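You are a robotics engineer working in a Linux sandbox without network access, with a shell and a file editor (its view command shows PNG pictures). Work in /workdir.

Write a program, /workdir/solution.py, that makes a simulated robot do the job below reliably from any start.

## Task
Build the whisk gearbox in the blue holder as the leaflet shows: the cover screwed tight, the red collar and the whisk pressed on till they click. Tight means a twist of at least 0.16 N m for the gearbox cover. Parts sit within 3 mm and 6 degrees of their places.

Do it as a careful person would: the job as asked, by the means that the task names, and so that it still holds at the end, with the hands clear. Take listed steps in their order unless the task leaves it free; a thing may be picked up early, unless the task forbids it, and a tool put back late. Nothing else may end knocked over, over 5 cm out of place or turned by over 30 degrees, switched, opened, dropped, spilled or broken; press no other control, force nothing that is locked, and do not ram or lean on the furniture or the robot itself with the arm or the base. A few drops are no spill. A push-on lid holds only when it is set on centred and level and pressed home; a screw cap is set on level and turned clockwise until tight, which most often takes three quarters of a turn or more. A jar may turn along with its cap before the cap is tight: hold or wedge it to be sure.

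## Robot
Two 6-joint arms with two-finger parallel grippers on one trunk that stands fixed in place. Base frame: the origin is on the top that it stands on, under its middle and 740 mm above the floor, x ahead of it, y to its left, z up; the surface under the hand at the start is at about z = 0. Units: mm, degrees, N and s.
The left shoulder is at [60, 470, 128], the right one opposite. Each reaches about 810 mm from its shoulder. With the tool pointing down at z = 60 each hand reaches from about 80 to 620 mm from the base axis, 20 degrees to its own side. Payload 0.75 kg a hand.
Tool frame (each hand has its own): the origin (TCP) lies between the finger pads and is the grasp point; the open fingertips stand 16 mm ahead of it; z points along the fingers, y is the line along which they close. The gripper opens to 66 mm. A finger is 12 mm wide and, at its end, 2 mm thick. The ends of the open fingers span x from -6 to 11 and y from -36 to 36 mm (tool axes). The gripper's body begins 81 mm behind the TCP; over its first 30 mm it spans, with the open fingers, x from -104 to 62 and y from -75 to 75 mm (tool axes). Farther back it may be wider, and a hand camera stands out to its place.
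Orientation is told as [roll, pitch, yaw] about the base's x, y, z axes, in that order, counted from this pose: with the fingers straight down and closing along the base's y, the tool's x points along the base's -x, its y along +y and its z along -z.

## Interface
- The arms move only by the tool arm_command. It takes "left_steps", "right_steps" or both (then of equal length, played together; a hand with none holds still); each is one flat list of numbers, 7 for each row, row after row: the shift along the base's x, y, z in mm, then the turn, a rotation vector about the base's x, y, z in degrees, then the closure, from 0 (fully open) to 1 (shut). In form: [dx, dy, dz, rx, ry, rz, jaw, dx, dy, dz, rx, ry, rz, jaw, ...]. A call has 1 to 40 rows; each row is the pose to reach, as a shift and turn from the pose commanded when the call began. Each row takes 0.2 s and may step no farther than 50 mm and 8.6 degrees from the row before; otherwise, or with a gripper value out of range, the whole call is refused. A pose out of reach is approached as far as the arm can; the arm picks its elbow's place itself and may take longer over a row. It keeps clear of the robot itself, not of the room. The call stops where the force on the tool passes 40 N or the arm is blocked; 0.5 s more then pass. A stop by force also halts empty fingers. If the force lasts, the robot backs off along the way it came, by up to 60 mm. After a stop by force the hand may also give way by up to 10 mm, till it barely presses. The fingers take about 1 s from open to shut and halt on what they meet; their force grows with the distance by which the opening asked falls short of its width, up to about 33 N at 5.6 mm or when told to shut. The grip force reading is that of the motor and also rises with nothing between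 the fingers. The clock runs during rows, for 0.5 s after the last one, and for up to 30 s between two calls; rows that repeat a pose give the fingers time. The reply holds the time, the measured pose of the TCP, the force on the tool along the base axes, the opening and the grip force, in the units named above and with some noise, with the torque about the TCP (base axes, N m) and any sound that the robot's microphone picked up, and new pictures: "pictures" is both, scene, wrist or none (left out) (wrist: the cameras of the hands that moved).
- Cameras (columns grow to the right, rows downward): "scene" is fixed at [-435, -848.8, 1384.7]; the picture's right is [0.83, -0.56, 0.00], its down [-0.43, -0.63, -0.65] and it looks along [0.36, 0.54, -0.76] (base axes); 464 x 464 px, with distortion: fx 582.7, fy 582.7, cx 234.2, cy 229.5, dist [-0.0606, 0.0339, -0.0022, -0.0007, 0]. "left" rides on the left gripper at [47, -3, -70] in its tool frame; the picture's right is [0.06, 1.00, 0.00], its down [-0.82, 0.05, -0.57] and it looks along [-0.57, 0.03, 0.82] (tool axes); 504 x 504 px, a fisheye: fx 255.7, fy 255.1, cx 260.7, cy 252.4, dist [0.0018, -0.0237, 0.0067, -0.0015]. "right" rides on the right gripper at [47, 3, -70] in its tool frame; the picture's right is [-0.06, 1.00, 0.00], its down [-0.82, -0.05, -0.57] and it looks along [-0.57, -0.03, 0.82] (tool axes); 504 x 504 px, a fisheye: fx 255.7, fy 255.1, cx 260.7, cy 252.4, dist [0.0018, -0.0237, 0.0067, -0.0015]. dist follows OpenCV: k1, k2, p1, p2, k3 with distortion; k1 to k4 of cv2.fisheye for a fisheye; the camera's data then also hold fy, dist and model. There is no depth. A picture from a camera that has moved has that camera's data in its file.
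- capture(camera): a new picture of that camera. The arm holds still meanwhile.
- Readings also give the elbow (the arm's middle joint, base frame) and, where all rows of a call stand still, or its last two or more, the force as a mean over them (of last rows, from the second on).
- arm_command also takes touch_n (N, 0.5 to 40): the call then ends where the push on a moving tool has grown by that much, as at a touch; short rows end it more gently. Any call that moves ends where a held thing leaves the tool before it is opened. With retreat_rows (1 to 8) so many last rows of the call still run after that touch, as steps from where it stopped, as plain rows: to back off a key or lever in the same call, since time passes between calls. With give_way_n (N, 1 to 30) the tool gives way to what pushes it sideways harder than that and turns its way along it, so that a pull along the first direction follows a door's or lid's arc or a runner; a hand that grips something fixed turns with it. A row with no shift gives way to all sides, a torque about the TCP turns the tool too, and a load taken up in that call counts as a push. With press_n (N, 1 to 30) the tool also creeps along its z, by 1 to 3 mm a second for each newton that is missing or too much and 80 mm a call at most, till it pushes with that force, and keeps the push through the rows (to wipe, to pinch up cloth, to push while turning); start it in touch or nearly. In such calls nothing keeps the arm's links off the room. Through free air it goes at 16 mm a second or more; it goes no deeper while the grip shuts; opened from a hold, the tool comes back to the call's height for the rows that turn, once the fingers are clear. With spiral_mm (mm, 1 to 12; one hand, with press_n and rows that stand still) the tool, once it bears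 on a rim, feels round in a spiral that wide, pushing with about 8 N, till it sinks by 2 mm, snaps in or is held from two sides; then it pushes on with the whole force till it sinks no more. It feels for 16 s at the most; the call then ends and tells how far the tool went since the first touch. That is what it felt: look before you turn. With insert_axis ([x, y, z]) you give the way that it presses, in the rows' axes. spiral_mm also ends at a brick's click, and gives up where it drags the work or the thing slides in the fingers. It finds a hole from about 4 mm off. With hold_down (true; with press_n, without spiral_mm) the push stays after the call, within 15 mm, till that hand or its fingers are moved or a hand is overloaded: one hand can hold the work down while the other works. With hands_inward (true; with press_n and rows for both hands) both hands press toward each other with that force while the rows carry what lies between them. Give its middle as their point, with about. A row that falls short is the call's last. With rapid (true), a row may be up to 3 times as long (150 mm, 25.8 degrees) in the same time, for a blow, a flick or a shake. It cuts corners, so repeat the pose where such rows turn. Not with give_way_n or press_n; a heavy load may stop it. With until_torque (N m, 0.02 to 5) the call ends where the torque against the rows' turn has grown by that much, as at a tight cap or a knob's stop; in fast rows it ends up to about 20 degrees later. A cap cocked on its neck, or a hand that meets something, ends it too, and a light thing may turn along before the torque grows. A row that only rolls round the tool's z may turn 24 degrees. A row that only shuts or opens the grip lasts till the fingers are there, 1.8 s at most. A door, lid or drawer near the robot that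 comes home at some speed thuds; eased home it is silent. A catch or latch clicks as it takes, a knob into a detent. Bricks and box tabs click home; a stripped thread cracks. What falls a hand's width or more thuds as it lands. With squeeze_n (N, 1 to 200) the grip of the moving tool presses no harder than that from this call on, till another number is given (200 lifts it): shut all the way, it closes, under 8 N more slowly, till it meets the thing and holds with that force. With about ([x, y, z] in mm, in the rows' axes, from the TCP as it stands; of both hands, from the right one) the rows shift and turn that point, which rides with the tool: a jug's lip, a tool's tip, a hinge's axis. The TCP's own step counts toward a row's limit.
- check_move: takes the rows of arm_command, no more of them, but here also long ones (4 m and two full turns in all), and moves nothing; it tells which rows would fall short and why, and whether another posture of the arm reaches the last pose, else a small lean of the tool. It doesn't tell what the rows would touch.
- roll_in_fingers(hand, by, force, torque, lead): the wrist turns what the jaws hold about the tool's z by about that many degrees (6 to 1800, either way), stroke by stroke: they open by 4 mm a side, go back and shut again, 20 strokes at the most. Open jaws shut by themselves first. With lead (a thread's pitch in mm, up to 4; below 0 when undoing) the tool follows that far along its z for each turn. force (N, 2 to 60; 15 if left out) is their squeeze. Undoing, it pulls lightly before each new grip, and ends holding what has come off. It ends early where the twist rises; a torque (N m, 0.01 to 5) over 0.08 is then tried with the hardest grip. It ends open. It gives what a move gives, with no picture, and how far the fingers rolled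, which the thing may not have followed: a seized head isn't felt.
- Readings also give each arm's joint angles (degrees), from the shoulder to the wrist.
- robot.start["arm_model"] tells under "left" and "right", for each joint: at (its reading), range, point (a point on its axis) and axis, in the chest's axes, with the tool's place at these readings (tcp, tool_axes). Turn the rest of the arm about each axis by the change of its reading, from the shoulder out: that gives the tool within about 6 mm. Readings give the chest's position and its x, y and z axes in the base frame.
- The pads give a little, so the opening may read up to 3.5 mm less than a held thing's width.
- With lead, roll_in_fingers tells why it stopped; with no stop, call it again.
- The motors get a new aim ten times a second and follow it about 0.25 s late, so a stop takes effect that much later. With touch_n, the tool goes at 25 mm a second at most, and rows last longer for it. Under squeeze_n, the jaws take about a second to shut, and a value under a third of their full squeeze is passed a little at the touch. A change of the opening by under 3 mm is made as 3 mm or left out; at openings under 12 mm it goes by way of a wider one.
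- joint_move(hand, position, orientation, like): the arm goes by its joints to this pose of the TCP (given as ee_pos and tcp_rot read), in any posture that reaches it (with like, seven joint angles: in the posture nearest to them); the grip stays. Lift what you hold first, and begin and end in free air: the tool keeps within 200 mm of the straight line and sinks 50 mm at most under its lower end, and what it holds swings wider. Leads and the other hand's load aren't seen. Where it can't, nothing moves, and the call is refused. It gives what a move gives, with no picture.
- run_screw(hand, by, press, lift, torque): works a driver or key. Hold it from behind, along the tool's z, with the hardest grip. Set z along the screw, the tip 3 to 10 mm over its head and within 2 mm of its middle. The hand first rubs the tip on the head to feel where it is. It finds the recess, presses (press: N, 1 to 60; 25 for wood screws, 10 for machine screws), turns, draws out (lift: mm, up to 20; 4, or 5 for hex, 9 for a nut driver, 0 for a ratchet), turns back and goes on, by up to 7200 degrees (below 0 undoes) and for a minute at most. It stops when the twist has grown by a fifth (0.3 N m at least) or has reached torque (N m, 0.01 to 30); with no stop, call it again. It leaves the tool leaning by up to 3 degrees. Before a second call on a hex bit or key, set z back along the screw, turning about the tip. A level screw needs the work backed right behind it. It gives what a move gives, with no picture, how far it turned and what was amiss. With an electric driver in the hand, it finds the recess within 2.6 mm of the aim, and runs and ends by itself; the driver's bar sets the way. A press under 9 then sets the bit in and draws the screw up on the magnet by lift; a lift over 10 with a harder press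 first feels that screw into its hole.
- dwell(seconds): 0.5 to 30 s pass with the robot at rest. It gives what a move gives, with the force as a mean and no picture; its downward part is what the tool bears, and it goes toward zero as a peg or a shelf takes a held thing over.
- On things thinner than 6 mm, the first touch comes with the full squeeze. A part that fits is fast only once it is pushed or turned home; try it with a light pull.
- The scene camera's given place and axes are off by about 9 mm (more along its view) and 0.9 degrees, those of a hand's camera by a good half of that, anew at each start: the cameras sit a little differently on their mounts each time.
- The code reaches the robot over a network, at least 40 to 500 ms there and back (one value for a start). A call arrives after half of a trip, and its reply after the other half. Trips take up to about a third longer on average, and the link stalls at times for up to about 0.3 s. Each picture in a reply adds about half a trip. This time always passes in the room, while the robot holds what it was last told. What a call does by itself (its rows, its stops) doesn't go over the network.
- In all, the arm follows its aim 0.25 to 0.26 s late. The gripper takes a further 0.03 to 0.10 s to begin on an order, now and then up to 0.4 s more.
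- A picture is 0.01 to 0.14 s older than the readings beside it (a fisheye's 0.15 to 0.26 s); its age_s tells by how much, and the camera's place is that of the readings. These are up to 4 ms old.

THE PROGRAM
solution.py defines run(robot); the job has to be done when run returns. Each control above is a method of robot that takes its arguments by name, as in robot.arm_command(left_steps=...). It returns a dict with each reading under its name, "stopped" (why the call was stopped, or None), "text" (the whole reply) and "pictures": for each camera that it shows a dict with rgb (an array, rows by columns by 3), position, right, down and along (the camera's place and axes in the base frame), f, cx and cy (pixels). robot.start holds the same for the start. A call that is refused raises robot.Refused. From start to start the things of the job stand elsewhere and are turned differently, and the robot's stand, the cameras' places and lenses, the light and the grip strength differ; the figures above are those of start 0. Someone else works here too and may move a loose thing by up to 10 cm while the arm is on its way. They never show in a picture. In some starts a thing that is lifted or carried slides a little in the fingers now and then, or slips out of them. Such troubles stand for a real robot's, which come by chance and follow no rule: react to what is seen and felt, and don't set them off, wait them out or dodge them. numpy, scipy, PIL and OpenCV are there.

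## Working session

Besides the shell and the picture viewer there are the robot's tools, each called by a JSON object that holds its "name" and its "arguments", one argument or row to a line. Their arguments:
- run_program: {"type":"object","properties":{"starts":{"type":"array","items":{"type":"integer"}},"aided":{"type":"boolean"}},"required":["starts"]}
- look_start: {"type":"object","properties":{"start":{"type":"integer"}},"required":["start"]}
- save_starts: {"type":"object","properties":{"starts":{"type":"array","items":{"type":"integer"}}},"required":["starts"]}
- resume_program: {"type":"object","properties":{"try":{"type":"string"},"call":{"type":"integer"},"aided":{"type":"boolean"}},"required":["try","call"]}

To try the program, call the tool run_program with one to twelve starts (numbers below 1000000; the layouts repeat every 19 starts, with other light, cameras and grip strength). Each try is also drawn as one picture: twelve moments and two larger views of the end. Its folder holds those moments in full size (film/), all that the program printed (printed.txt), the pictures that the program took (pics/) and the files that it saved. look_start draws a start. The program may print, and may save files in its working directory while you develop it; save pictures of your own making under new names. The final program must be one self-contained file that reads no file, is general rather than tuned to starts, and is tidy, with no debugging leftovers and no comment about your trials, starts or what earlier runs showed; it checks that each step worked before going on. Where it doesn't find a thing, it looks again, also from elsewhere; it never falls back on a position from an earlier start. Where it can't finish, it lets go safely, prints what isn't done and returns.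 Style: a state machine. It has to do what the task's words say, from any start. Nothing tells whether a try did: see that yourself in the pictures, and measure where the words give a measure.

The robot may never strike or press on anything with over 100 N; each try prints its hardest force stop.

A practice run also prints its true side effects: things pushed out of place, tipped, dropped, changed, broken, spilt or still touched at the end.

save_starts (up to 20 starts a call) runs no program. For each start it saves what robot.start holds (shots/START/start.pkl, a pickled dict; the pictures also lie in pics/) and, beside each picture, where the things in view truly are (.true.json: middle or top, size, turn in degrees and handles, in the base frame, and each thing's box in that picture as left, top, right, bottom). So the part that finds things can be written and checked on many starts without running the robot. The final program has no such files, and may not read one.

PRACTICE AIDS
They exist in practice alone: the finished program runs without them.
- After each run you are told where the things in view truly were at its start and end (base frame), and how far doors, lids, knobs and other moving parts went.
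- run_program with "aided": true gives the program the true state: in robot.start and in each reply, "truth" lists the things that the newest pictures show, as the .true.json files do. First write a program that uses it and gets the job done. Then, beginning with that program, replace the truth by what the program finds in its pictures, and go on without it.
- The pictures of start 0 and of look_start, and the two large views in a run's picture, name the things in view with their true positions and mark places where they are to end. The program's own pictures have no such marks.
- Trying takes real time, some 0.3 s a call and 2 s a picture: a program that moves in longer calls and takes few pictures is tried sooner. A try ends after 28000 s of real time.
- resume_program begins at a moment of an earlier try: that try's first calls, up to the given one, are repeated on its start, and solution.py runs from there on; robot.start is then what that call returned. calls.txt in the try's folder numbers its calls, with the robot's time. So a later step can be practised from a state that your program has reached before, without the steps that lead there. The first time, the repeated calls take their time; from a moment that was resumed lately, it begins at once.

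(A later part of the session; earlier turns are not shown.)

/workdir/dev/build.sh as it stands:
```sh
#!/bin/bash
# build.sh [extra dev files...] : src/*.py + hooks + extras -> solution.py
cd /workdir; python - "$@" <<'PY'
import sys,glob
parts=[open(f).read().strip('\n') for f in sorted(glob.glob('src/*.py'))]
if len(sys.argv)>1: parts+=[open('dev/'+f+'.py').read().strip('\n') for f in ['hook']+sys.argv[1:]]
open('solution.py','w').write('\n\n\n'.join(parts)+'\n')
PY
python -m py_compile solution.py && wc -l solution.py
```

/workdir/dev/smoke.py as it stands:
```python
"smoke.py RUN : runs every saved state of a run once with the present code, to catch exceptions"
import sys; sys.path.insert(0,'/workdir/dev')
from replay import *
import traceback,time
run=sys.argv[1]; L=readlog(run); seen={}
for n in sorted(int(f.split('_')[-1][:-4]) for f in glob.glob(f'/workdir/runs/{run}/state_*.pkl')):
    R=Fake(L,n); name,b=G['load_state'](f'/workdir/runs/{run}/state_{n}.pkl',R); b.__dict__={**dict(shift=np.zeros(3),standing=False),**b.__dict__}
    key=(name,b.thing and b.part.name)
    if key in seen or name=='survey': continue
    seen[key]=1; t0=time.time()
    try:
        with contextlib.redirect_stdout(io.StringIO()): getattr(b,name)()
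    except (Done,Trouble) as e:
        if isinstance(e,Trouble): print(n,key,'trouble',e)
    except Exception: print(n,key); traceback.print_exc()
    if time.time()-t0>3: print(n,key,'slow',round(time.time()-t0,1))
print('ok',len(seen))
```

```bash
cd /workdir; pkill -f t9.py; pkill -f dry.py; dev/build.sh; python dev/smoke.py 037_start104 | tail -3; dev/build.sh trace y1
```

```text
2086 solution.py
228 ('screw', 'gearbox cover') trouble the fingers miss the cover
276 ('release', 'nose collar') trouble the fingers do not open
ok 85
2198 solution.py
```

{"name": "run_program", "arguments": {
  "starts": [135,137,140,141,142,143,144,145,146,147,149,150],
  "aided": false
}}

```text
start 135: the program ran to its end; ended at 833 s after 344 calls; force stops 0; side effects: none; picture: runs/040_start135/film.png
truly, at the start (base frame, mm): brass pinion middle [162.0, -148.0, 9.0], turned -139.0 degrees; yellow bell gear middle [258.0, -210.0, 17.0], turned -85.0 degrees; pin deck middle [266.0, -310.0, 17.0], turned -85.0 degrees; spindle gear middle [352.0, -202.0, 24.0], turned -85.0 degrees; brass bush middle [337.0, 323.0, 9.0], turned -92.0 degrees; spindle bearing middle [334.0, 258.0, 8.0], turned -92.0 degrees; white planet gear middle [213.0, 328.0, 9.0], turned -92.0 degrees; black planet gear middle [275.0, 326.0, 9.0], turned -92.0 degrees; white planet gear middle [210.0, 263.0, 9.0], turned -92.0 degrees; black planet gear middle [272.0, 261.0, 9.0], turned -92.0 degrees; white planet gear middle [208.0, 198.0, 9.0], turned -92.0 degrees; black planet gear middle [270.0, 196.0, 9.0], turned -92.0 degrees; gearbox cover middle [361.0, -302.0, 38.0], turned -85.0 degrees; nose collar middle [332.0, 193.0, 9.0], turned -92.0 degrees; wire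 whisk middle [358.0, 39.0, 15.0], turned -91.0 degrees; white gear tray middle [307.0, -256.0, 8.0], turned -85.0 degrees
truly, at the end (base frame, mm): gearbox cover middle [250.0, 10.0, 60.0], turned -53.0 degrees; nose collar middle [250.0, 10.0, 91.0], turned -112.0 degrees; wire whisk middle [251.0, 8.0, 151.0], turned 31.0 degrees; blue gear tray middle [272.0, 261.0, 8.0], turned -92.0 degrees; white gear tray middle [307.0, -256.0, 8.0], turned -85.0 degrees; gear base middle [250.0, 10.0, 26.0], turned -89.0 degrees; whisk block middle [397.0, 2.0, 9.0], turned -96.0 degrees
The gearbox is built.

start 137: the program ran to its end; ended at 1106 s after 409 calls; force stops 0; side effects: none; picture: runs/040_start137/film.png
truly, at the start (base frame, mm): brass pinion middle [225.0, -57.0, 9.0], turned 141.0 degrees; yellow bell gear middle [171.0, -210.0, 17.0], turned -100.0 degrees; pin deck middle [153.0, -308.0, 17.0], turned -100.0 degrees; spindle gear middle [264.0, -226.0, 24.0], turned -100.0 degrees; brass bush middle [325.0, 286.0, 9.0], turned -98.0 degrees; spindle bearing middle [316.0, 221.0, 8.0], turned -98.0 degrees; white planet gear middle [202.0, 302.0, 9.0], turned -98.0 degrees; black planet gear middle [263.0, 294.0, 9.0], turned -98.0 degrees; white planet gear middle [193.0, 238.0, 9.0], turned -98.0 degrees; black planet gear middle [254.0, 230.0, 9.0], turned -98.0 degrees; white planet gear middle [184.0, 174.0, 9.0], turned -98.0 degrees; black planet gear middle [246.0, 165.0, 9.0], turned -98.0 degrees; gearbox cover middle [247.0, -325.0, 38.0], turned -100.0 degrees; nose collar middle [307.0, 157.0, 9.0], turned -98.0 degrees; wire whisk middle [284.0, -37.0, 24.0], turned 18.0 degrees; blue gear tray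 middle [254.0, 230.0, 8.0], turned -98.0 degrees
truly, at the end (base frame, mm): spindle gear middle [149.0, 9.0, 73.0], turned 169.0 degrees; gearbox cover middle [150.0, 10.0, 60.0], turned -100.0 degrees; nose collar middle [150.0, 10.0, 91.0], turned -6.0 degrees; wire whisk middle [149.0, 10.0, 151.0], turned 7.0 degrees; white gear tray middle [206.0, -267.0, 8.0], turned -100.0 degrees; blue gear tray middle [254.0, 230.0, 8.0], turned -98.0 degrees; whisk block middle [251.0, -18.0, 9.0], turned -88.0 degrees; gear base middle [150.0, 10.0, 26.0], turned -90.0 degrees; leaflet middle [520.0, -33.0, 133.0], turned -81.0 degrees
Trouble: something is in the way of the hand
Trouble: the brass bush is not where it was seen
The gearbox is built.

start 140: the program ran to its end; ended at 841 s after 351 calls; force stops 0; side effects: none; picture: runs/040_start140/film.png
truly, at the start (base frame, mm): brass pinion middle [298.0, 62.0, 9.0], turned 93.0 degrees; yellow bell gear middle [225.0, -177.0, 17.0], turned -126.0 degrees; pin deck middle [166.0, -257.0, 17.0], turned -126.0 degrees; spindle gear middle [302.0, -233.0, 24.0], turned -126.0 degrees; brass bush middle [372.0, 300.0, 9.0], turned -90.0 degrees; spindle bearing middle [372.0, 235.0, 8.0], turned -90.0 degrees; white planet gear middle [248.0, 300.0, 9.0], turned -90.0 degrees; black planet gear middle [310.0, 300.0, 9.0], turned -90.0 degrees; white planet gear middle [248.0, 235.0, 9.0], turned -90.0 degrees; black planet gear middle [310.0, 235.0, 9.0], turned -90.0 degrees; white planet gear middle [248.0, 170.0, 9.0], turned -90.0 degrees; black planet gear middle [310.0, 170.0, 9.0], turned -90.0 degrees; gearbox cover middle [243.0, -313.0, 38.0], turned -126.0 degrees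; nose collar middle [372.0, 170.0, 9.0], turned -90.0 degrees; wire whisk middle [126.0, 12.0, 15.0], turned 158.0 degrees; whisk block middle [375.0, 10.0, 9.0], turned -90.0 degrees
truly, at the end (base frame, mm): gearbox cover middle [250.0, 10.0, 60.0], turned -111.0 degrees; nose collar middle [250.0, 10.0, 91.0], turned -106.0 degrees; wire whisk middle [251.0, 8.0, 151.0], turned 70.0 degrees; white gear tray middle [232.0, -244.0, 8.0], turned -126.0 degrees; blue gear tray middle [310.0, 235.0, 8.0], turned -90.0 degrees; gear base middle [250.0, 10.0, 26.0], turned -90.0 degrees; whisk block middle [375.0, 10.0, 9.0], turned -90.0 degrees; leaflet middle [555.0, 41.0, 133.0], turned -83.0 degrees
Trouble: the spindle gear has tilted in the fingers
Trouble: the wire whisk does not click
The gearbox is built.

start 141: the program ran to its end; ended at 885 s after 361 calls; force stops 0; side effects: none; picture: runs/040_start141/film.png
truly, at the start (base frame, mm): brass pinion middle [123.0, -81.0, 9.0], turned 138.0 degrees; yellow bell gear middle [267.0, -314.0, 17.0], turned -79.0 degrees; pin deck middle [286.0, -412.0, 17.0], turned -79.0 degrees; spindle gear middle [361.0, -297.0, 24.0], turned -79.0 degrees; brass bush middle [340.0, 240.0, 9.0], turned -92.0 degrees; spindle bearing middle [337.0, 175.0, 8.0], turned -92.0 degrees; white planet gear middle [216.0, 246.0, 9.0], turned -92.0 degrees; black planet gear middle [278.0, 243.0, 9.0], turned -92.0 degrees; white planet gear middle [213.0, 181.0, 9.0], turned -92.0 degrees; black planet gear middle [275.0, 178.0, 9.0], turned -92.0 degrees; white planet gear middle [211.0, 116.0, 9.0], turned -92.0 degrees; black planet gear middle [273.0, 113.0, 9.0], turned -92.0 degrees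; gearbox cover middle [379.0, -395.0, 38.0], turned -79.0 degrees; nose collar middle [335.0, 110.0, 9.0], turned -92.0 degrees; wire whisk middle [21.0, -205.0, 15.0], turned -168.0 degrees; blue gear tray middle [275.0, 178.0, 8.0], turned -92.0 degrees
truly, at the end (base frame, mm): gearbox cover middle [250.0, -89.0, 60.0], turned -35.0 degrees; nose collar middle [250.0, -89.0, 91.0], turned -126.0 degrees; wire whisk middle [252.0, -89.0, 151.0], turned -103.0 degrees; white gear tray middle [321.0, -355.0, 8.0], turned -79.0 degrees; blue gear tray middle [275.0, 178.0, 8.0], turned -92.0 degrees; gear base middle [250.0, -89.0, 26.0], turned -90.0 degrees; whisk block middle [375.0, -90.0, 9.0], turned -90.0 degrees; leaflet middle [600.0, -145.0, 133.0], turned -94.0 degrees
Trouble: the brass bush is not where it was seen
The gearbox is built.

start 142: the program ran to its end; ended at 930 s after 381 calls; force stops 0; side effects: none; picture: runs/040_start142/film.png
truly, at the start (base frame, mm): brass pinion middle [157.0, 64.0, 9.0], turned 10.0 degrees; yellow bell gear middle [159.0, -164.0, 17.0], turned -112.0 degrees; pin deck middle [122.0, -257.0, 17.0], turned -112.0 degrees; spindle gear middle [247.0, -199.0, 24.0], turned -112.0 degrees; brass bush middle [394.0, 326.0, 9.0], turned -106.0 degrees; spindle bearing middle [377.0, 264.0, 8.0], turned -106.0 degrees; white planet gear middle [275.0, 360.0, 9.0], turned -106.0 degrees; black planet gear middle [334.0, 343.0, 9.0], turned -106.0 degrees; white planet gear middle [257.0, 297.0, 9.0], turned -106.0 degrees; black planet gear middle [317.0, 280.0, 9.0], turned -106.0 degrees; white planet gear middle [240.0, 234.0, 9.0], turned -106.0 degrees; black planet gear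 middle [300.0, 218.0, 9.0], turned -106.0 degrees; gearbox cover middle [210.0, -292.0, 38.0], turned -112.0 degrees; nose collar middle [359.0, 201.0, 9.0], turned -106.0 degrees; wire whisk middle [401.0, 27.0, 23.0], turned -23.0 degrees; whisk block middle [348.0, 20.0, 9.0], turned -84.0 degrees
truly, at the end (base frame, mm): gearbox cover middle [250.0, 10.0, 60.0], turned -97.0 degrees; nose collar middle [250.0, 10.0, 91.0], turned -166.0 degrees; wire whisk middle [249.0, 7.0, 151.0], turned 29.0 degrees; blue gear tray middle [317.0, 280.0, 8.0], turned -106.0 degrees; white gear tray middle [182.0, -227.0, 8.0], turned -112.0 degrees; gear base middle [250.0, 10.0, 26.0], turned -90.0 degrees; whisk block middle [348.0, 20.0, 9.0], turned -84.0 degrees
Trouble: the brass pinion is not where it was seen
Trouble: the brass pinion has tilted in the fingers
Trouble: the black planet gear has tilted in the fingers
The gearbox is built.

start 143: the program ran to its end; ended at 734 s after 216 calls; force stops 0; side effects: none; picture: runs/040_start143/film.png
truly, at the start (base frame, mm): brass pinion middle [450.0, 160.0, 9.0], turned -124.0 degrees; yellow bell gear middle [243.0, -200.0, 17.0], turned -84.0 degrees; pin deck middle [252.0, -300.0, 17.0], turned -84.0 degrees; spindle gear middle [337.0, -191.0, 24.0], turned -84.0 degrees; brass bush middle [359.0, 339.0, 9.0], turned -82.0 degrees; spindle bearing middle [368.0, 274.0, 8.0], turned -82.0 degrees; white planet gear middle [236.0, 321.0, 9.0], turned -82.0 degrees; black planet gear middle [297.0, 330.0, 9.0], turned -82.0 degrees; white planet gear middle [245.0, 257.0, 9.0], turned -82.0 degrees; black planet gear middle [306.0, 266.0, 9.0], turned -82.0 degrees;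 white planet gear middle [254.0, 193.0, 9.0], turned -82.0 degrees; black planet gear middle [316.0, 201.0, 9.0], turned -82.0 degrees; gearbox cover middle [347.0, -291.0, 38.0], turned -84.0 degrees; nose collar middle [377.0, 210.0, 9.0], turned -82.0 degrees; wire whisk middle [405.0, 2.0, 24.0], turned -40.0 degrees; gear base middle [250.0, 10.0, 26.0], turned -90.0 degrees
truly, at the end (base frame, mm): brass pinion middle [236.0, 11.0, 45.0], turned 171.0 degrees; yellow bell gear middle [243.0, -200.0, 17.0], turned -84.0 degrees; pin deck middle [252.0, -300.0, 17.0], turned -84.0 degrees; spindle gear middle [337.0, -191.0, 24.0], turned -84.0 degrees; brass bush middle [359.0, 339.0, 9.0], turned -82.0 degrees; spindle bearing middle [368.0, 274.0, 8.0], turned -82.0 degrees; white planet gear middle [236.0, 321.0, 9.0], turned -82.0 degrees; white planet gear middle [245.0, 257.0, 9.0], turned -82.0 degrees; black planet gear middle [306.0, 266.0, 9.0], turned -82.0 degrees; white planet gear middle [254.0, 193.0, 9.0], turned -82.0 degrees; black planet gear middle [316.0, 201.0, 9.0], turned -82.0 degrees; gearbox cover middle [347.0, -291.0, 38.0], turned -84.0 degrees; nose collar middle [377.0, 210.0, 9.0], turned -82.0 degrees; wire whisk middle [405.0, 2.0, 24.0], turned -40.0 degrees; blue gear tray middle [306.0, 266.0, 8.0], turned -82.0 degrees; white gear tray middle [292.0, -246.0, 8.0], turned -84.0 degrees
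Trouble: the brass pinion is not in its place
Trouble: the brass pinion is not clearly to be seen anywhere
Trouble: the brass pinion is not where it was seen
Trouble: the brass pinion is not clearly to be seen anywhere
Trouble: the fingers shut to 0 mm on the brass pinion
Trouble: what looked like the brass pinion is something else
Trouble: what looked like the brass pinion is something else
Trouble: the brass pinion is not clearly to be seen anywhere
Not done: set the brass pinion, set the white planet gear, set the white planet gear, set the white planet gear, set the yellow bell gear, set the pin deck, set the black planet gear, set the black planet gear, set the black planet gear, set the spindle gear, set the brass bush, set the spindle bearing, set the gearbox cover, set the nose collar, set the wire whisk

start 144: the program ran to its end; ended at 840 s after 336 calls; force stops 0; side effects: none; picture: runs/040_start144/film.png
truly, at the start (base frame, mm): brass pinion middle [108.0, -7.0, 9.0], turned -52.0 degrees; yellow bell gear middle [259.0, -161.0, 17.0], turned -91.0 degrees; pin deck middle [257.0, -261.0, 17.0], turned -91.0 degrees; spindle gear middle [354.0, -162.0, 24.0], turned -91.0 degrees; brass bush middle [350.0, 323.0, 9.0], turned -91.0 degrees; spindle bearing middle [348.0, 258.0, 8.0], turned -91.0 degrees; white planet gear middle [226.0, 326.0, 9.0], turned -91.0 degrees; black planet gear middle [288.0, 325.0, 9.0], turned -91.0 degrees; white planet gear middle [224.0, 262.0, 9.0], turned -91.0 degrees; black planet gear middle [286.0, 260.0, 9.0], turned -91.0 degrees; white planet gear middle [222.0, 197.0, 9.0], turned -91.0 degrees; black planet gear middle [284.0, 195.0, 9.0], turned -91.0 degrees; gearbox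 cover middle [353.0, -262.0, 38.0], turned -91.0 degrees; nose collar middle [346.0, 193.0, 9.0], turned -91.0 degrees; wire whisk middle [331.0, -32.0, 77.0], turned -97.0 degrees; white gear tray middle [303.0, -212.0, 8.0], turned -91.0 degrees
truly, at the end (base frame, mm): gearbox cover middle [250.0, 10.0, 60.0], turned -61.0 degrees; nose collar middle [250.0, 10.0, 91.0], turned -121.0 degrees; wire whisk middle [249.0, 9.0, 151.0], turned -122.0 degrees; blue gear tray middle [286.0, 260.0, 8.0], turned -91.0 degrees; white gear tray middle [304.0, -212.0, 8.0], turned -91.0 degrees; gear base middle [250.0, 10.0, 26.0], turned -90.0 degrees; whisk block middle [336.0, 7.0, 9.0], turned -97.0 degrees; leaflet middle [564.0, -81.0, 133.0], turned -92.0 degrees
The gearbox is built.

start 145: the program ran to its end; ended at 872 s after 351 calls; force stops 0; side effects: none; picture: runs/040_start145/film.png
truly, at the start (base frame, mm): brass pinion middle [426.0, 264.0, 9.0], turned -111.0 degrees; yellow bell gear middle [241.0, -157.0, 17.0], turned -100.0 degrees; pin deck middle [224.0, -256.0, 17.0], turned -100.0 degrees; spindle gear middle [335.0, -173.0, 24.0], turned -100.0 degrees; brass bush middle [324.0, 386.0, 9.0], turned -82.0 degrees; spindle bearing middle [334.0, 322.0, 8.0], turned -82.0 degrees; white planet gear middle [202.0, 368.0, 9.0], turned -82.0 degrees; black planet gear middle [263.0, 377.0, 9.0], turned -82.0 degrees; white planet gear middle [211.0, 304.0, 9.0], turned -82.0 degrees; black planet gear middle [272.0, 313.0, 9.0], turned -82.0 degrees; white planet gear middle [220.0, 240.0, 9.0], turned -82.0 degrees; black planet gear middle [282.0, 249.0, 9.0], turned -82.0 degrees; gearbox cover middle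 [318.0, -272.0, 38.0], turned -100.0 degrees; nose collar middle [343.0, 258.0, 9.0], turned -82.0 degrees; wire whisk middle [359.0, 42.0, 23.0], turned 156.0 degrees; whisk block middle [398.0, 52.0, 9.0], turned -94.0 degrees
truly, at the end (base frame, mm): gearbox cover middle [250.0, 60.0, 60.0], turned -69.0 degrees; nose collar middle [250.0, 60.0, 91.0], turned -126.0 degrees; wire whisk middle [249.0, 60.0, 151.0], turned 41.0 degrees; blue gear tray middle [272.0, 313.0, 8.0], turned -82.0 degrees; white gear tray middle [277.0, -214.0, 8.0], turned -100.0 degrees; gear base middle [250.0, 60.0, 26.0], turned -90.0 degrees; whisk block middle [398.0, 52.0, 9.0], turned -94.0 degrees
The gearbox is built.

start 146: the program ran to its end; ended at 1000 s after 373 calls; force stops 0; side effects: none; picture: runs/040_start146/film.png
truly, at the start (base frame, mm): brass pinion middle [444.0, -14.0, 9.0], turned -167.0 degrees; yellow bell gear middle [148.0, -212.0, 17.0], turned -70.0 degrees; pin deck middle [182.0, -306.0, 17.0], turned -70.0 degrees; spindle gear middle [238.0, -180.0, 24.0], turned -70.0 degrees; brass bush middle [306.0, 318.0, 9.0], turned -109.0 degrees; spindle bearing middle [285.0, 257.0, 8.0], turned -109.0 degrees; white planet gear middle [189.0, 359.0, 9.0], turned -109.0 degrees; black planet gear middle [247.0, 338.0, 9.0], turned -109.0 degrees; white planet gear middle [168.0, 297.0, 9.0], turned -109.0 degrees; black planet gear middle [226.0, 277.0, 9.0], turned -109.0 degrees; white planet gear middle [146.0, 236.0, 9.0], turned -109.0 degrees; black planet gear middle [205.0, 215.0, 9.0], turned -109.0 degrees; gearbox cover middle [271.0, -274.0, 38.0], turned -70.0 degrees; nose collar middle [264.0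, 195.0, 9.0], turned -109.0 degrees; wire whisk middle [425.0, -173.0, 15.0], turned 38.0 degrees; whisk block middle [375.0, 10.0, 9.0], turned -90.0 degrees
truly, at the end (base frame, mm): gearbox cover middle [250.0, 10.0, 60.0], turned 65.0 degrees; nose collar middle [250.0, 10.0, 91.0], turned -151.0 degrees; wire whisk middle [249.0, 10.0, 151.0], turned -51.0 degrees; blue gear tray middle [226.0, 277.0, 8.0], turned -109.0 degrees; white gear tray middle [208.0, -244.0, 8.0], turned -70.0 degrees; gear base middle [250.0, 10.0, 26.0], turned -90.0 degrees; whisk block middle [375.0, 10.0, 9.0], turned -90.0 degrees; leaflet middle [587.0, 63.0, 133.0], turned -91.0 degrees
Trouble: the gearbox cover has tilted in the fingers
Trouble: the nose collar does not click
The gearbox is built.

start 147: the program ran to its end; ended at 947 s after 367 calls; force stops 0; side effects: none; picture: runs/040_start147/film.png
truly, at the start (base frame, mm): brass pinion middle [179.0, 13.0, 15.0], turned 147.0 degrees; yellow bell gear middle [229.0, -245.0, 17.0], turned -90.0 degrees; pin deck middle [228.0, -345.0, 17.0], turned -90.0 degrees; spindle gear middle [324.0, -246.0, 24.0], turned -90.0 degrees; brass bush middle [356.0, 224.0, 9.0], turned -108.0 degrees; spindle bearing middle [336.0, 163.0, 8.0], turned -108.0 degrees; white planet gear middle [239.0, 263.0, 9.0], turned -108.0 degrees; black planet gear middle [297.0, 244.0, 9.0], turned -108.0 degrees; white planet gear middle [218.0, 201.0, 9.0], turned -108.0 degrees; black planet gear middle [277.0, 182.0, 9.0], turned -108.0 degrees; white planet gear middle [198.0, 140.0, 9.0], turned -108.0 degrees; black planet gear middle [257.0, 120.0, 9.0], turned -108.0 degrees; gearbox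 cover middle [324.0, -346.0, 38.0], turned -90.0 degrees; nose collar middle [315.0, 101.0, 9.0], turned -108.0 degrees; wire whisk middle [341.0, -44.0, 23.0], turned 51.0 degrees; blue gear tray middle [277.0, 182.0, 8.0], turned -108.0 degrees
truly, at the end (base frame, mm): spindle gear middle [199.0, -39.0, 73.0], turned -77.0 degrees; gearbox cover middle [200.0, -40.0, 60.0], turned -47.0 degrees; nose collar middle [200.0, -40.0, 91.0], turned -154.0 degrees; wire whisk middle [200.0, -39.0, 151.0], turned -44.0 degrees; white gear tray middle [274.0, -296.0, 8.0], turned -90.0 degrees; blue gear tray middle [277.0, 182.0, 8.0], turned -108.0 degrees; whisk block middle [287.0, -51.0, 9.0], turned -78.0 degrees; gear base middle [200.0, -40.0, 26.0], turned -91.0 degrees; leaflet middle [557.0, -32.0, 133.0], turned -93.0 degrees
The gearbox is built.

start 149: the program ran to its end; ended at 835 s after 345 calls; force stops 0; side effects: none; picture: runs/040_start149/film.png
truly, at the start (base frame, mm): brass pinion middle [361.0, 7.0, 9.0], turned -162.0 degrees; yellow bell gear middle [210.0, -307.0, 17.0], turned -74.0 degrees; pin deck middle [238.0, -403.0, 17.0], turned -74.0 degrees; spindle gear middle [301.0, -280.0, 24.0], turned -74.0 degrees; brass bush middle [292.0, 241.0, 9.0], turned -99.0 degrees; spindle bearing middle [282.0, 177.0, 8.0], turned -99.0 degrees; white planet gear middle [169.0, 261.0, 9.0], turned -99.0 degrees; black planet gear middle [230.0, 251.0, 9.0], turned -99.0 degrees; white planet gear middle [159.0, 196.0, 9.0], turned -99.0 degrees; black planet gear middle [220.0, 187.0, 9.0], turned -99.0 degrees; white planet gear middle [149.0, 132.0, 9.0], turned -99.0 degrees; black planet gear middle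 [210.0, 123.0, 9.0], turned -99.0 degrees; gearbox cover middle [329.0, -376.0, 38.0], turned -74.0 degrees; nose collar middle [272.0, 113.0, 9.0], turned -99.0 degrees; wire whisk middle [346.0, -132.0, 24.0], turned 138.0 degrees; whisk block middle [375.0, -90.0, 9.0], turned -90.0 degrees
truly, at the end (base frame, mm): pin deck middle [249.0, -89.0, 49.0], turned -88.0 degrees; spindle gear middle [250.0, -89.0, 73.0], turned -131.0 degrees; spindle bearing middle [250.0, -89.0, 79.0], turned -130.0 degrees; gearbox cover middle [250.0, -90.0, 60.0], turned -27.0 degrees; nose collar middle [250.0, -90.0, 91.0], turned -114.0 degrees; wire whisk middle [250.0, -89.0, 151.0], turned -34.0 degrees; white gear tray middle [267.0, -342.0, 8.0], turned -74.0 degrees; blue gear tray middle [220.0, 187.0, 8.0], turned -99.0 degrees; gear base middle [250.0, -90.0, 26.0], turned -88.0 degrees; whisk block middle [375.0, -90.0, 9.0], turned -90.0 degrees
The gearbox is built.

start 150: the program ran to its end; ended at 940 s after 342 calls; force stops 0; side effects: none; picture: runs/040_start150/film.png
truly, at the start (base frame, mm): brass pinion middle [-4.0, 233.0, 9.0], turned -126.0 degrees; yellow bell gear middle [156.0, -49.0, 17.0], turned -90.0 degrees; pin deck middle [156.0, -149.0, 17.0], turned -90.0 degrees; spindle gear middle [251.0, -48.0, 24.0], turned -90.0 degrees; brass bush middle [336.0, 412.0, 9.0], turned -90.0 degrees; spindle bearing middle [336.0, 347.0, 8.0], turned -90.0 degrees; white planet gear middle [212.0, 413.0, 9.0], turned -90.0 degrees; black planet gear middle [274.0, 413.0, 9.0], turned -90.0 degrees; white planet gear middle [212.0, 348.0, 9.0], turned -90.0 degrees; black planet gear middle [274.0, 348.0,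 9.0], turned -90.0 degrees; white planet gear middle [211.0, 283.0, 9.0], turned -90.0 degrees; black planet gear middle [273.0, 283.0, 9.0], turned -90.0 degrees; gearbox cover middle [252.0, -148.0, 38.0], turned -90.0 degrees; nose collar middle [335.0, 282.0, 9.0], turned -90.0 degrees; wire whisk middle [317.0, 74.0, 15.0], turned -8.0 degrees; blue gear tray middle [274.0, 348.0, 8.0], turned -90.0 degrees
truly, at the end (base frame, mm): yellow bell gear middle [150.0, 110.0, 49.0], turned -136.0 degrees; pin deck middle [149.0, 110.0, 49.0], turned -91.0 degrees; spindle gear middle [251.0, -48.0, 24.0], turned -90.0 degrees; brass bush middle [336.0, 412.0, 9.0], turned -90.0 degrees; spindle bearing middle [336.0, 347.0, 8.0], turned -90.0 degrees; black planet gear middle [274.0, 413.0, 9.0], turned -90.0 degrees; black planet gear middle [143.0, 121.0, 57.0], turned 105.0 degrees; black planet gear middle [162.0, 109.0, 57.0], turned -90.0 degrees; gearbox cover middle [252.0, -148.0, 38.0], turned -90.0 degrees; nose collar middle [335.0, 282.0, 9.0], turned -90.0 degrees; wire whisk middle [317.0, 74.0, 15.0], turned -8.0 degrees; blue gear tray middle [274.0, 348.0, 8.0], turned -90.0 degrees; whisk block middle [265.0, 127.0, 9.0], turned -90.0 degrees; gear base middle [150.0, 110.0, 26.0], turned -91.0 degrees; white gear tray middle [201.0, -99.0, 8.0], turned -90.0 degrees; leaflet middle [527.0, 117.0, 133.0], turned -97.0 degrees
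Trouble: the pin deck is not clearly to be seen anywhere
Trouble: the pin deck is not where it was seen
Trouble: the pin deck is not where it was seen
Trouble: no hand can take the black planet gear
Trouble: no hand can take the black planet gear
Trouble: no hand can take the black planet gear
Trouble: the black planet gear is not where it was seen
Trouble: the black planet gear is not where it was seen
Trouble: the fingers shut to 0 mm on the black planet gear
Trouble: no hand can take the black planet gear
Trouble: the black planet gear is not where it was seen
Trouble: no hand can take the black planet gear
Trouble: no hand can take the black planet gear
Trouble: no hand can take the black planet gear
Trouble: no hand can take the black planet gear
Trouble: no hand can take the black planet gear
Trouble: the black planet gear is not where it was seen
Trouble: no hand can take the black planet gear
Not done: set the black planet gear, set the spindle gear, set the brass bush, set the spindle bearing, set the gearbox cover, set the nose collar, set the wire whisk
```

```bash
cd /workdir; cut -c1-230 runs/040_start143/out.txt | head -50
```

```text
  20 t  72.0 survey     [('yellow ', [241, -198, 4]), ('white p', [248, 194, 4]), ('gearbox', [346, -287, 4]), ('white p', [239, 256, 4]), ('brass p', [444, 161, 0]), ('black p', [309, 201, 4]), ('white p', [229, 321, 4]), ('black
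     cpu 54
  24 t 102.0 approach   brass pinion l op 30.1 F[ 1.  -1.2  3.6] lean38 at[447.6 163.2  -1.6] presence0.98 
  25 t 104.2 close_in   brass pinion l op 30.1 F[-4.8  5.4  2.6] lean38 at[449.4 163.1  -2.2] presence0.92 
  27 t 107.9 grasp      brass pinion l op  9.9 F[-4.4  3.3  1.6] lean38 held[11.5  0.  27.3]  
  30 t 119.9 carry      brass pinion l op  9.9 F[ 1.1 -1.   2.9] lean39 miss[ 1.5 -0.1 16.9] held[11.5  0.  27.3] tilt1.0  
  34 t 126.0 aim        brass pinion l op  9.9 F[ 4.6 -5.  -0.9] miss[ 0.8 -0.3  4.7] held[16.3  0.  31.9] tilt0.2  
  35 t 128.2 land       brass pinion l op  9.9 F[ 3.3 -4.   1.7] miss[ 0.3 -0.5 -2.4] held[16.3  0.  31.9] tilt0.2  
  36 t 130.5 lift_again brass pinion l op  9.9 F[ 2.  -2.8 -5.4] miss[-1.   0.5  9.6] held[16.3  0.  31.9] tilt0.5  
  37 t 132.2 aim        brass pinion l op  9.9 F[-8.7 11.9 -0.1] miss[-0.4  0.4 -1.6] held[19.  -0.  34.6] tilt0.7  
  38 t 134.0 land       brass pinion l op  9.9 F[  9.4 -12.9  -0.9] miss[ 0.5 -0.1 -4.6] held[19.  -0.  34.6] tilt0.3  
41 TROUBLE in release the brass pinion is not in its place bras[0.2 4.6 0. ]fit0.21 showing0.00
  42 t 140.7 back_off   brass pinion l op 17.0 F[-9.5 12.5 -1. ]  
  42 t 140.7 approach   brass pinion l op 17.0 F[-9.5 12.5 -1. ] lean38 at[449.4 163.1  -2.2]  
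96 TROUBLE in search the brass pinion is not clearly to be seen anywhere
     cpu 49
  97 t 299.7 back_off   brass pinion r op 65.9 F[1.9 2.8 2. ]  
100 TROUBLE in approach the brass pinion is not where it was seen presence0.00 NO
 101 t 317.6 back_off   brass pinion r op 30.1 F[1.1 0.5 3.4]  
 101 t 317.6 approach   brass pinion r op 30.1 F[1.1 0.5 3.4] lean37 at[272.7 -36.4   6. ]  
144 TROUBLE in search the brass pinion is not clearly to be seen anywhere
     cpu 53
 145 t 480.5 back_off   brass pinion l op 65.6 F[ 2.8 -3.2 -0.5]  
 148 t 494.0 approach   brass pinion l op 29.8 F[-3.1  4.8  2.3] lean38 at[473.4 144.8   0.9] presence0.26 
 149 t 496.2 close_in   brass pinion l op 29.8 F[-0.7  0.1  3.5] lean38 at[473.4 144.8   0.9] presence0.17 NO 
151 TROUBLE in grasp the fingers shut to 0 mm on the brass pinion
 153 t 503.6 back_off   brass pinion l op  0.0 F[ 6.2 -6.6 -4. ]  
 153 t 503.6 approach   brass pinion l op  0.0 F[ 6.2 -6.6 -4. ] lean38 at[473.4 144.8   0.9]  
 155 t 508.9 search     [('yellow ', [241, -198, 4]), ('white p', [248, 194, 4]), ('gearbox', [346, -287, 4]), ('white p', [239, 256, 4]), ('black p', [309, 201, 4]), ('white p', [229, 321, 4]), ('black p', [290, 329, 4]), ('black
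157 TROUBLE in inspect what looked like the brass pinion is something else presence0.00 NO
 158 t 521.0 back_off   brass pinion l op 65.9 F[0.  1.1 2.6]  
 158 t 521.0 approach   brass pinion l op 65.9 F[0.  1.1 2.6] lean1 at[210.9 -17.1   0. ]  
 166 t 548.0 search     [('yellow ', [241, -198, 4]), ('white p', [248, 194, 4]), ('gearbox', [346, -287, 4]), ('white p', [239, 256, 4]), ('black p', [309, 201, 4]), ('white p', [229, 321, 4]), ('black p', [290, 329, 4]), ('black
     cpu 12
168 TROUBLE in inspect what looked like the brass pinion is something else presence0.00 NO
 169 t 560.5 back_off   brass pinion l op 65.9 F[-0.9  4.5  2.1]  
 169 t 560.5 approach   brass pinion l op 65.9 F[-0.9  4.5  2.1] lean0 at[209.5 -12.    0. ]  
211 TROUBLE in search the brass pinion is not clearly to be seen anywhere
     cpu 53
 216 t 734.0 finish     
```

```bash
cd /workdir; cut -c1-260 runs/040_start150/out.txt | awk 'NR<=3 || NR>=36' | head -90
```

```text
  20 t  68.5 survey     [('brass p', [-8, 229, 0]), ('nose co', [332, 276, 4]), ('white p', [207, 279, 4]), ('gearbox', [247, -153, 4]), ('white p', [208, 342, 4]), ('black p', [270, 276, 4]), ('yellow ', [152, -51, 4]), ('white p', [209, 408, 4]), ('black p',
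     cpu 51
  24 t  96.6 approach   brass pinion l op 30.0 F[ 2.3 -2.1  3.2] lean37 at[ -5.4 230.9   0.4] presence0.89 
 102 t 246.5 release    white planet l op 22.3 F[-0.6  0.3 -4.8] whit[ 0.1 -0.5 -0. ]fit1.00 showing0.93 
 104 t 257.3 approach   yellow bell  l op 62.8 F[ 0.2 -2.8  3.3] lean23 at[152.3 -52.3   4. ] presence0.86 
 105 t 259.5 close_in   yellow bell  l op 62.8 F[ 1.2 -2.9  3.5] lean24 at[152.2 -52.7   3.9] presence0.85 
 108 t 263.7 grasp      yellow bell  l op 43.9 F[-0.3  1.5 -0.2] lean24 held[ 6.3 -0.1 23.7]  
 110 t 268.5 carry      yellow bell  l op 43.9 F[ 1.4 -1.9  3. ] lean24 miss[ 1.3 -1.  19.1] held[ 6.3 -0.1 23.7] tilt0.2  
 113 t 273.0 aim        yellow bell  l op 43.9 F[  4.  -10.3  -1.9] miss[-0.2  0.6  3.3] held[ 5.8 -0.1 23.9] tilt0.1  
 115 t 277.1 land       yellow bell  l op 43.9 F[ 1.2  0.5 10.1] miss[-1.4 -0.5 -8.9] held[ 5.8 -0.1 23.9] tilt0.4  
 118 t 282.3 release    yellow bell  l op 59.8 F[-0.7  0.6 -5.2] yell[-0.4 -0.5  0.1]fit0.76 showing0.78 
 118 t 282.3 approach   yellow bell  l op 59.8 F[-0.7  0.6 -5.2] lean24 at[152.2 -52.7   3.9]  
162 TROUBLE in search the pin deck is not clearly to be seen anywhere
     cpu 61
 163 t 442.0 back_off   yellow bell  l op 65.9 F[-5.6  1.9 -1.3]  
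 163 t 442.0 approach   yellow bell  l op 65.9 F[-5.6  1.9 -1.3] lean1 at[152.2 -52.7   3.9]  
 175 t 475.4 search     [('nose co', [332, 276, 4]), ('gearbox', [247, -153, 4]), ('black p', [270, 276, 4]), ('black p', [270, 341, 4]), ('spindle', [246, -53, 4]), ('wire wh', [339, 130, 3]), ('spindle', [333, 343, 4]), ('brass b', [335, 408, 4]), ('black p'
     cpu 15
179 TROUBLE in approach the pin deck is not where it was seen presence0.05 NO
 180 t 491.1 back_off   pin deck     l op 65.9 F[ 0.9 -1.4  2.9]  
 180 t 491.1 approach   pin deck     l op 65.9 F[ 0.9 -1.4  2.9] lean12 at[254.2 136.3  18. ]  
 186 t 506.6 search     [('nose co', [332, 276, 4]), ('gearbox', [247, -153, 4]), ('black p', [270, 276, 4]), ('black p', [270, 341, 4]), ('spindle', [246, -53, 4]), ('wire wh', [339, 130, 3]), ('spindle', [333, 343, 4]), ('brass b', [335, 408, 4]), ('black p'
     cpu 9
190 TROUBLE in approach the pin deck is not where it was seen presence0.02 NO
 191 t 521.7 back_off   pin deck     r op 65.9 F[0.7 0.7 2.5]  
 191 t 521.7 approach   pin deck     r op 65.9 F[0.7 0.7 2.5] lean11 at[ 114.5 -195.8    4. ]  
 193 t 527.2 search     [('nose co', [332, 276, 4]), ('gearbox', [247, -153, 4]), ('black p', [270, 276, 4]), ('black p', [270, 341, 4]), ('spindle', [246, -53, 4]), ('wire wh', [339, 130, 3]), ('spindle', [333, 343, 4]), ('brass b', [335, 408, 4]), ('black p'
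 195 t 538.9 approach   pin deck     r op 65.9 F[1.1 1.3 3.8] lean23 at[ 151.1 -152.6    4.2] presence0.61 
 196 t 541.1 close_in   pin deck     r op 65.9 F[2.2 1.1 3.8] lean24 at[ 151.1 -152.7    4.5] presence0.62 
 198 t 544.5 grasp      pin deck     r op 50.6 F[-0.1 -0.7  5.4] lean24 held[ 1.  -0.  22.1]  
 200 t 550.0 carry      pin deck     r op 50.6 F[1.  1.9 4.1] lean23 miss[ 0.9 -0.4 13.3] held[ 1.  -0.  22.1] tilt0.8  
 202 t 553.2 aim        pin deck     r op 50.6 F[ 7.  19.6 -0.2] miss[0.7 0.1 2.2] held[ 0.9  0.  21.7] tilt0.1  
 204 t 557.4 land       pin deck     r op 50.6 F[ 1.3 -1.6  9.3] miss[ -0.3  -0.1 -15.5] held[ 0.9  0.  21.7] tilt0.6  
 207 t 562.3 release    pin deck     r op 65.5 F[-0.7  0.4 -4.8] pin [-0.1  0.1  0.2]fit0.85 showing0.97 
 211 t 573.7 approach   black planet l op 30.9 F[ 1.4 -0.5  3.7] lean12 at[271.1 279.2   4. ] presence0.82 
 212 t 575.6 close_in   black planet l op 30.9 F[ 1.  -1.5  3.5] lean12 at[271.3 279.2   4. ] presence0.76 
 214 t 579.0 grasp      black planet l op 11.8 F[ 0.5 -0.8  4.5] lean12 held[ 1.2 -0.  18.2]  
 216 t 583.7 carry      black planet l op 11.8 F[ 0.4 -2.   3.1] lean12 miss[-2.  -0.4 15.9] held[ 1.2 -0.  18.2] tilt0.2  
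 219 t 588.0 aim        black planet l op 11.8 F[-0.3  1.7  2.5] miss[-0.4  0.4  1.5] held[ 0.9  0.  18.2] tilt0.4 pin [-1.5 -0.1  0. ]fit0.31 pin [-1.1  0.1  0.1]fit0.56 
 221 t 591.9 land       black planet l op 11.8 F[ 0.2 -0.7 10.9] miss[ 0.7 -0.6 -9.4] held[ 0.9  0.  18.2] tilt0.3  
 224 t 596.8 release    black planet l op 21.6 F[ 0.3  0.3 -5.4] blac[-0.6 -0.6  0. ]fit0.62 showing0.69 
 226 t 605.9 approach   black planet l op 30.7 F[ 1.5 -0.1  3.9] lean24 at[271.8 343.7   4. ] presence0.82 
 227 t 607.9 close_in   black planet l op 30.7 F[1.6 0.7 3.4] lean24 at[272.2 343.5   4. ] presence0.78 
 230 t 612.2 grasp      black planet l op 12.4 F[-0.7  1.1  0.9] lean24 held[ 5.5 -0.  19.7]  
 232 t 620.7 carry      black planet l op 12.4 F[ 0.2 -1.9  3.4] lean24 miss[ 1.4  0.1 18.2] held[ 5.5 -0.  19.7] tilt0.3  
 235 t 625.0 aim        black planet l op 12.4 F[-0.7  1.5  2. ] miss[0.8 0.1 2.4] held[ 5.4 -0.  19.8] tilt0.2 pin [-0.9 -0.1  0.1]fit0.68 pin [-0.8  0.   0.1]fit0.66 
 237 t 628.9 land       black planet l op 12.4 F[-1.8  6.  10. ] miss[ -0.8   0.4 -10.1] held[ 5.4 -0.  19.8] tilt0.3  
 240 t 633.8 release    black planet l op 22.3 F[-1.   5.1 -3.3] blac[-1.6  0.1  0. ]fit0.50 showing0.65 
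240 TROUBLE in approach no hand can take the black planet gear
 241 t 636.6 back_off   black planet l op 22.3 F[-0.2  4.6 -2.8]  
 241 t 636.6 approach   black planet l op 22.3 F[-0.2  4.6 -2.8] lean24 at[-56.5  81.   -0. ]  
 243 t 642.6 search     [('nose co', [332, 276, 4]), ('gearbox', [247, -153, 4]), ('spindle', [246, -53, 4]), ('wire wh', [339, 130, 3]), ('spindle', [333, 343, 4]), ('brass b', [335, 408, 4]), ('black p', [-44, -141, 0])]
243 TROUBLE in approach no hand can take the black planet gear
 244 t 648.2 back_off   black planet l op 65.7 F[ 2.9 -6.2 -0.6]  
 244 t 648.2 approach   black planet l op 65.7 F[ 2.9 -6.2 -0.6] lean29 at[ -44.  -141.1   -0. ]  
 248 t 660.2 search     [('nose co', [332, 276, 4]), ('gearbox', [247, -153, 4]), ('spindle', [246, -53, 4]), ('wire wh', [339, 130, 3]), ('spindle', [333, 343, 4]), ('brass b', [335, 408, 4]), ('black p', [-57, 125, 0])]
248 TROUBLE in approach no hand can take the black planet gear
 249 t 666.0 back_off   black planet r op 65.5 F[-1.7 -3.8  0. ]  
 249 t 666.0 approach   black planet r op 65.5 F[-1.7 -3.8  0. ] lean30 at[-57.  125.4   0. ]  
 255 t 683.6 search     [('nose co', [332, 276, 4]), ('gearbox', [247, -153, 4]), ('spindle', [246, -53, 4]), ('wire wh', [339, 130, 3]), ('spindle', [333, 343, 4]), ('brass b', [335, 408, 4]), ('black p', [157, 71, 20])]
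257 TROUBLE in approach the black planet gear is not where it was seen presence0.01 NO
 258 t 693.6 back_off   black planet l op 30.9 F[0.1 0.  1.9]  
 258 t 693.6 approach   black planet l op 30.9 F[0.1 0.  1.9] lean25 at[157.   70.6  20. ]  
 262 t 707.9 search     [('nose co', [332, 276, 4]), ('gearbox', [247, -153, 4]), ('spindle', [246, -53, 4]), ('wire wh', [339, 130, 3]), ('spindle', [333, 343, 4]), ('brass b', [335, 408, 4]), ('black p', [80, 170, 0])]
266 TROUBLE in approach the black planet gear is not where it was seen presence0.00 NO
 267 t 725.2 back_off   black planet l op 30.9 F[ 0.1 -0.9  4.1]  
 267 t 725.2 approach   black planet l op 30.9 F[ 0.1 -0.9  4.1] lean24 at[ 79.7 170.4  -0. ]  
 269 t 728.1 search     [('nose co', [332, 276, 4]), ('gearbox', [247, -153, 4]), ('spindle', [246, -53, 4]), ('wire wh', [339, 130, 3]), ('spindle', [333, 343, 4]), ('brass b', [335, 408, 4]), ('black p', [145, 73, 20])]
 271 t 736.9 approach   black planet l op 19.7 F[ 0.4 -1.5  1.9] lean38 at[157.6  83.5  20. ] presence0.30 
 272 t 739.2 close_in   black planet l op 19.7 F[  4.5 -15.8  -1.9] lean38 at[157.6  83.5  20. ] presence0.13 NO 
278 TROUBLE in grasp the fingers shut to 0 mm on the black planet gear
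 280 t 749.9 back_off   black planet l op  0.0 F[-4.1 12.9  0. ]  
 280 t 749.9 approach   black planet l op  0.0 F[-4.1 12.9  0. ] lean39 at[157.6  83.5  20. ]  
 282 t 754.2 search     [('nose co', [332, 276, 4]), ('gearbox', [247, -153, 4]), ('spindle', [246, -53, 4]), ('wire wh', [339, 130, 3]), ('spindle', [333, 343, 4]), ('brass b', [335, 408, 4]), ('black p', [119, 127, 20])]
282 TROUBLE in approach no hand can take the black planet gear
 283 t 759.2 back_off   black planet l op 65.5 F[ 2.2 -8.3  1.1]  
 283 t 759.2 approach   black planet l op 65.5 F[ 2.2 -8.3  1.1] lean1 at[119.3 126.7  20. ]  
 285 t 762.8 search     [('nose co', [332, 276, 4]), ('gearbox', [247, -153, 4]), ('spindle', [246, -53, 4]), ('wire wh', [339, 130, 3]), ('spindle', [333, 343, 4]), ('brass b', [335, 408, 4]), ('black p', [152, 72, 20])]
287 TROUBLE in approach the black planet gear is not where it was seen presence0.01 NO
 288 t 774.2 back_off   black planet l op 31.5 F[ 1.4 -2.   3.3]  
 288 t 774.2 approach   black planet l op 31.5 F[ 1.4 -2.   3.3] lean39 at[152.   72.5  20. ]  
 290 t 781.1 search     [('nose co', [332, 276, 4]), ('gearbox', [247, -153, 4]), ('spindle', [246, -53, 4]), ('wire wh', [339, 130, 3]), ('spindle', [333, 343, 4]), ('brass b', [335, 408, 4]), ('black p', [160, 82, 20])]
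290 TROUBLE in approach no hand can take the black planet gear
 291 t 786.1 back_off   black planet l op 65.5 F[ 1.9 -4.4  1. ]  
 291 t 786.1 approach   black planet l op 65.5 F[ 1.9 -4.4  1. ] lean15 at[160.4  81.6  20. ]  
 301 t 809.4 search     [('nose co', [332, 276, 4]), ('gearbox', [247, -153, 4]), ('spindle', [246, -53, 4]), ('wire wh', [339, 130, 3]), ('spindle', [333, 343, 4]), ('brass b', [335, 408, 4]), ('black p', [-28, -91, 0])]
     cpu 8
301 TROUBLE in approach no hand can take the black planet gear
 302 t 814.5 back_off   black planet l op 65.5 F[-2.3  3.5 -0.6]  
 302 t 814.5 approach   black planet l op 65.5 F[-2.3  3.5 -0.6] lean0 at[-28.5 -90.9   0. ]  
```

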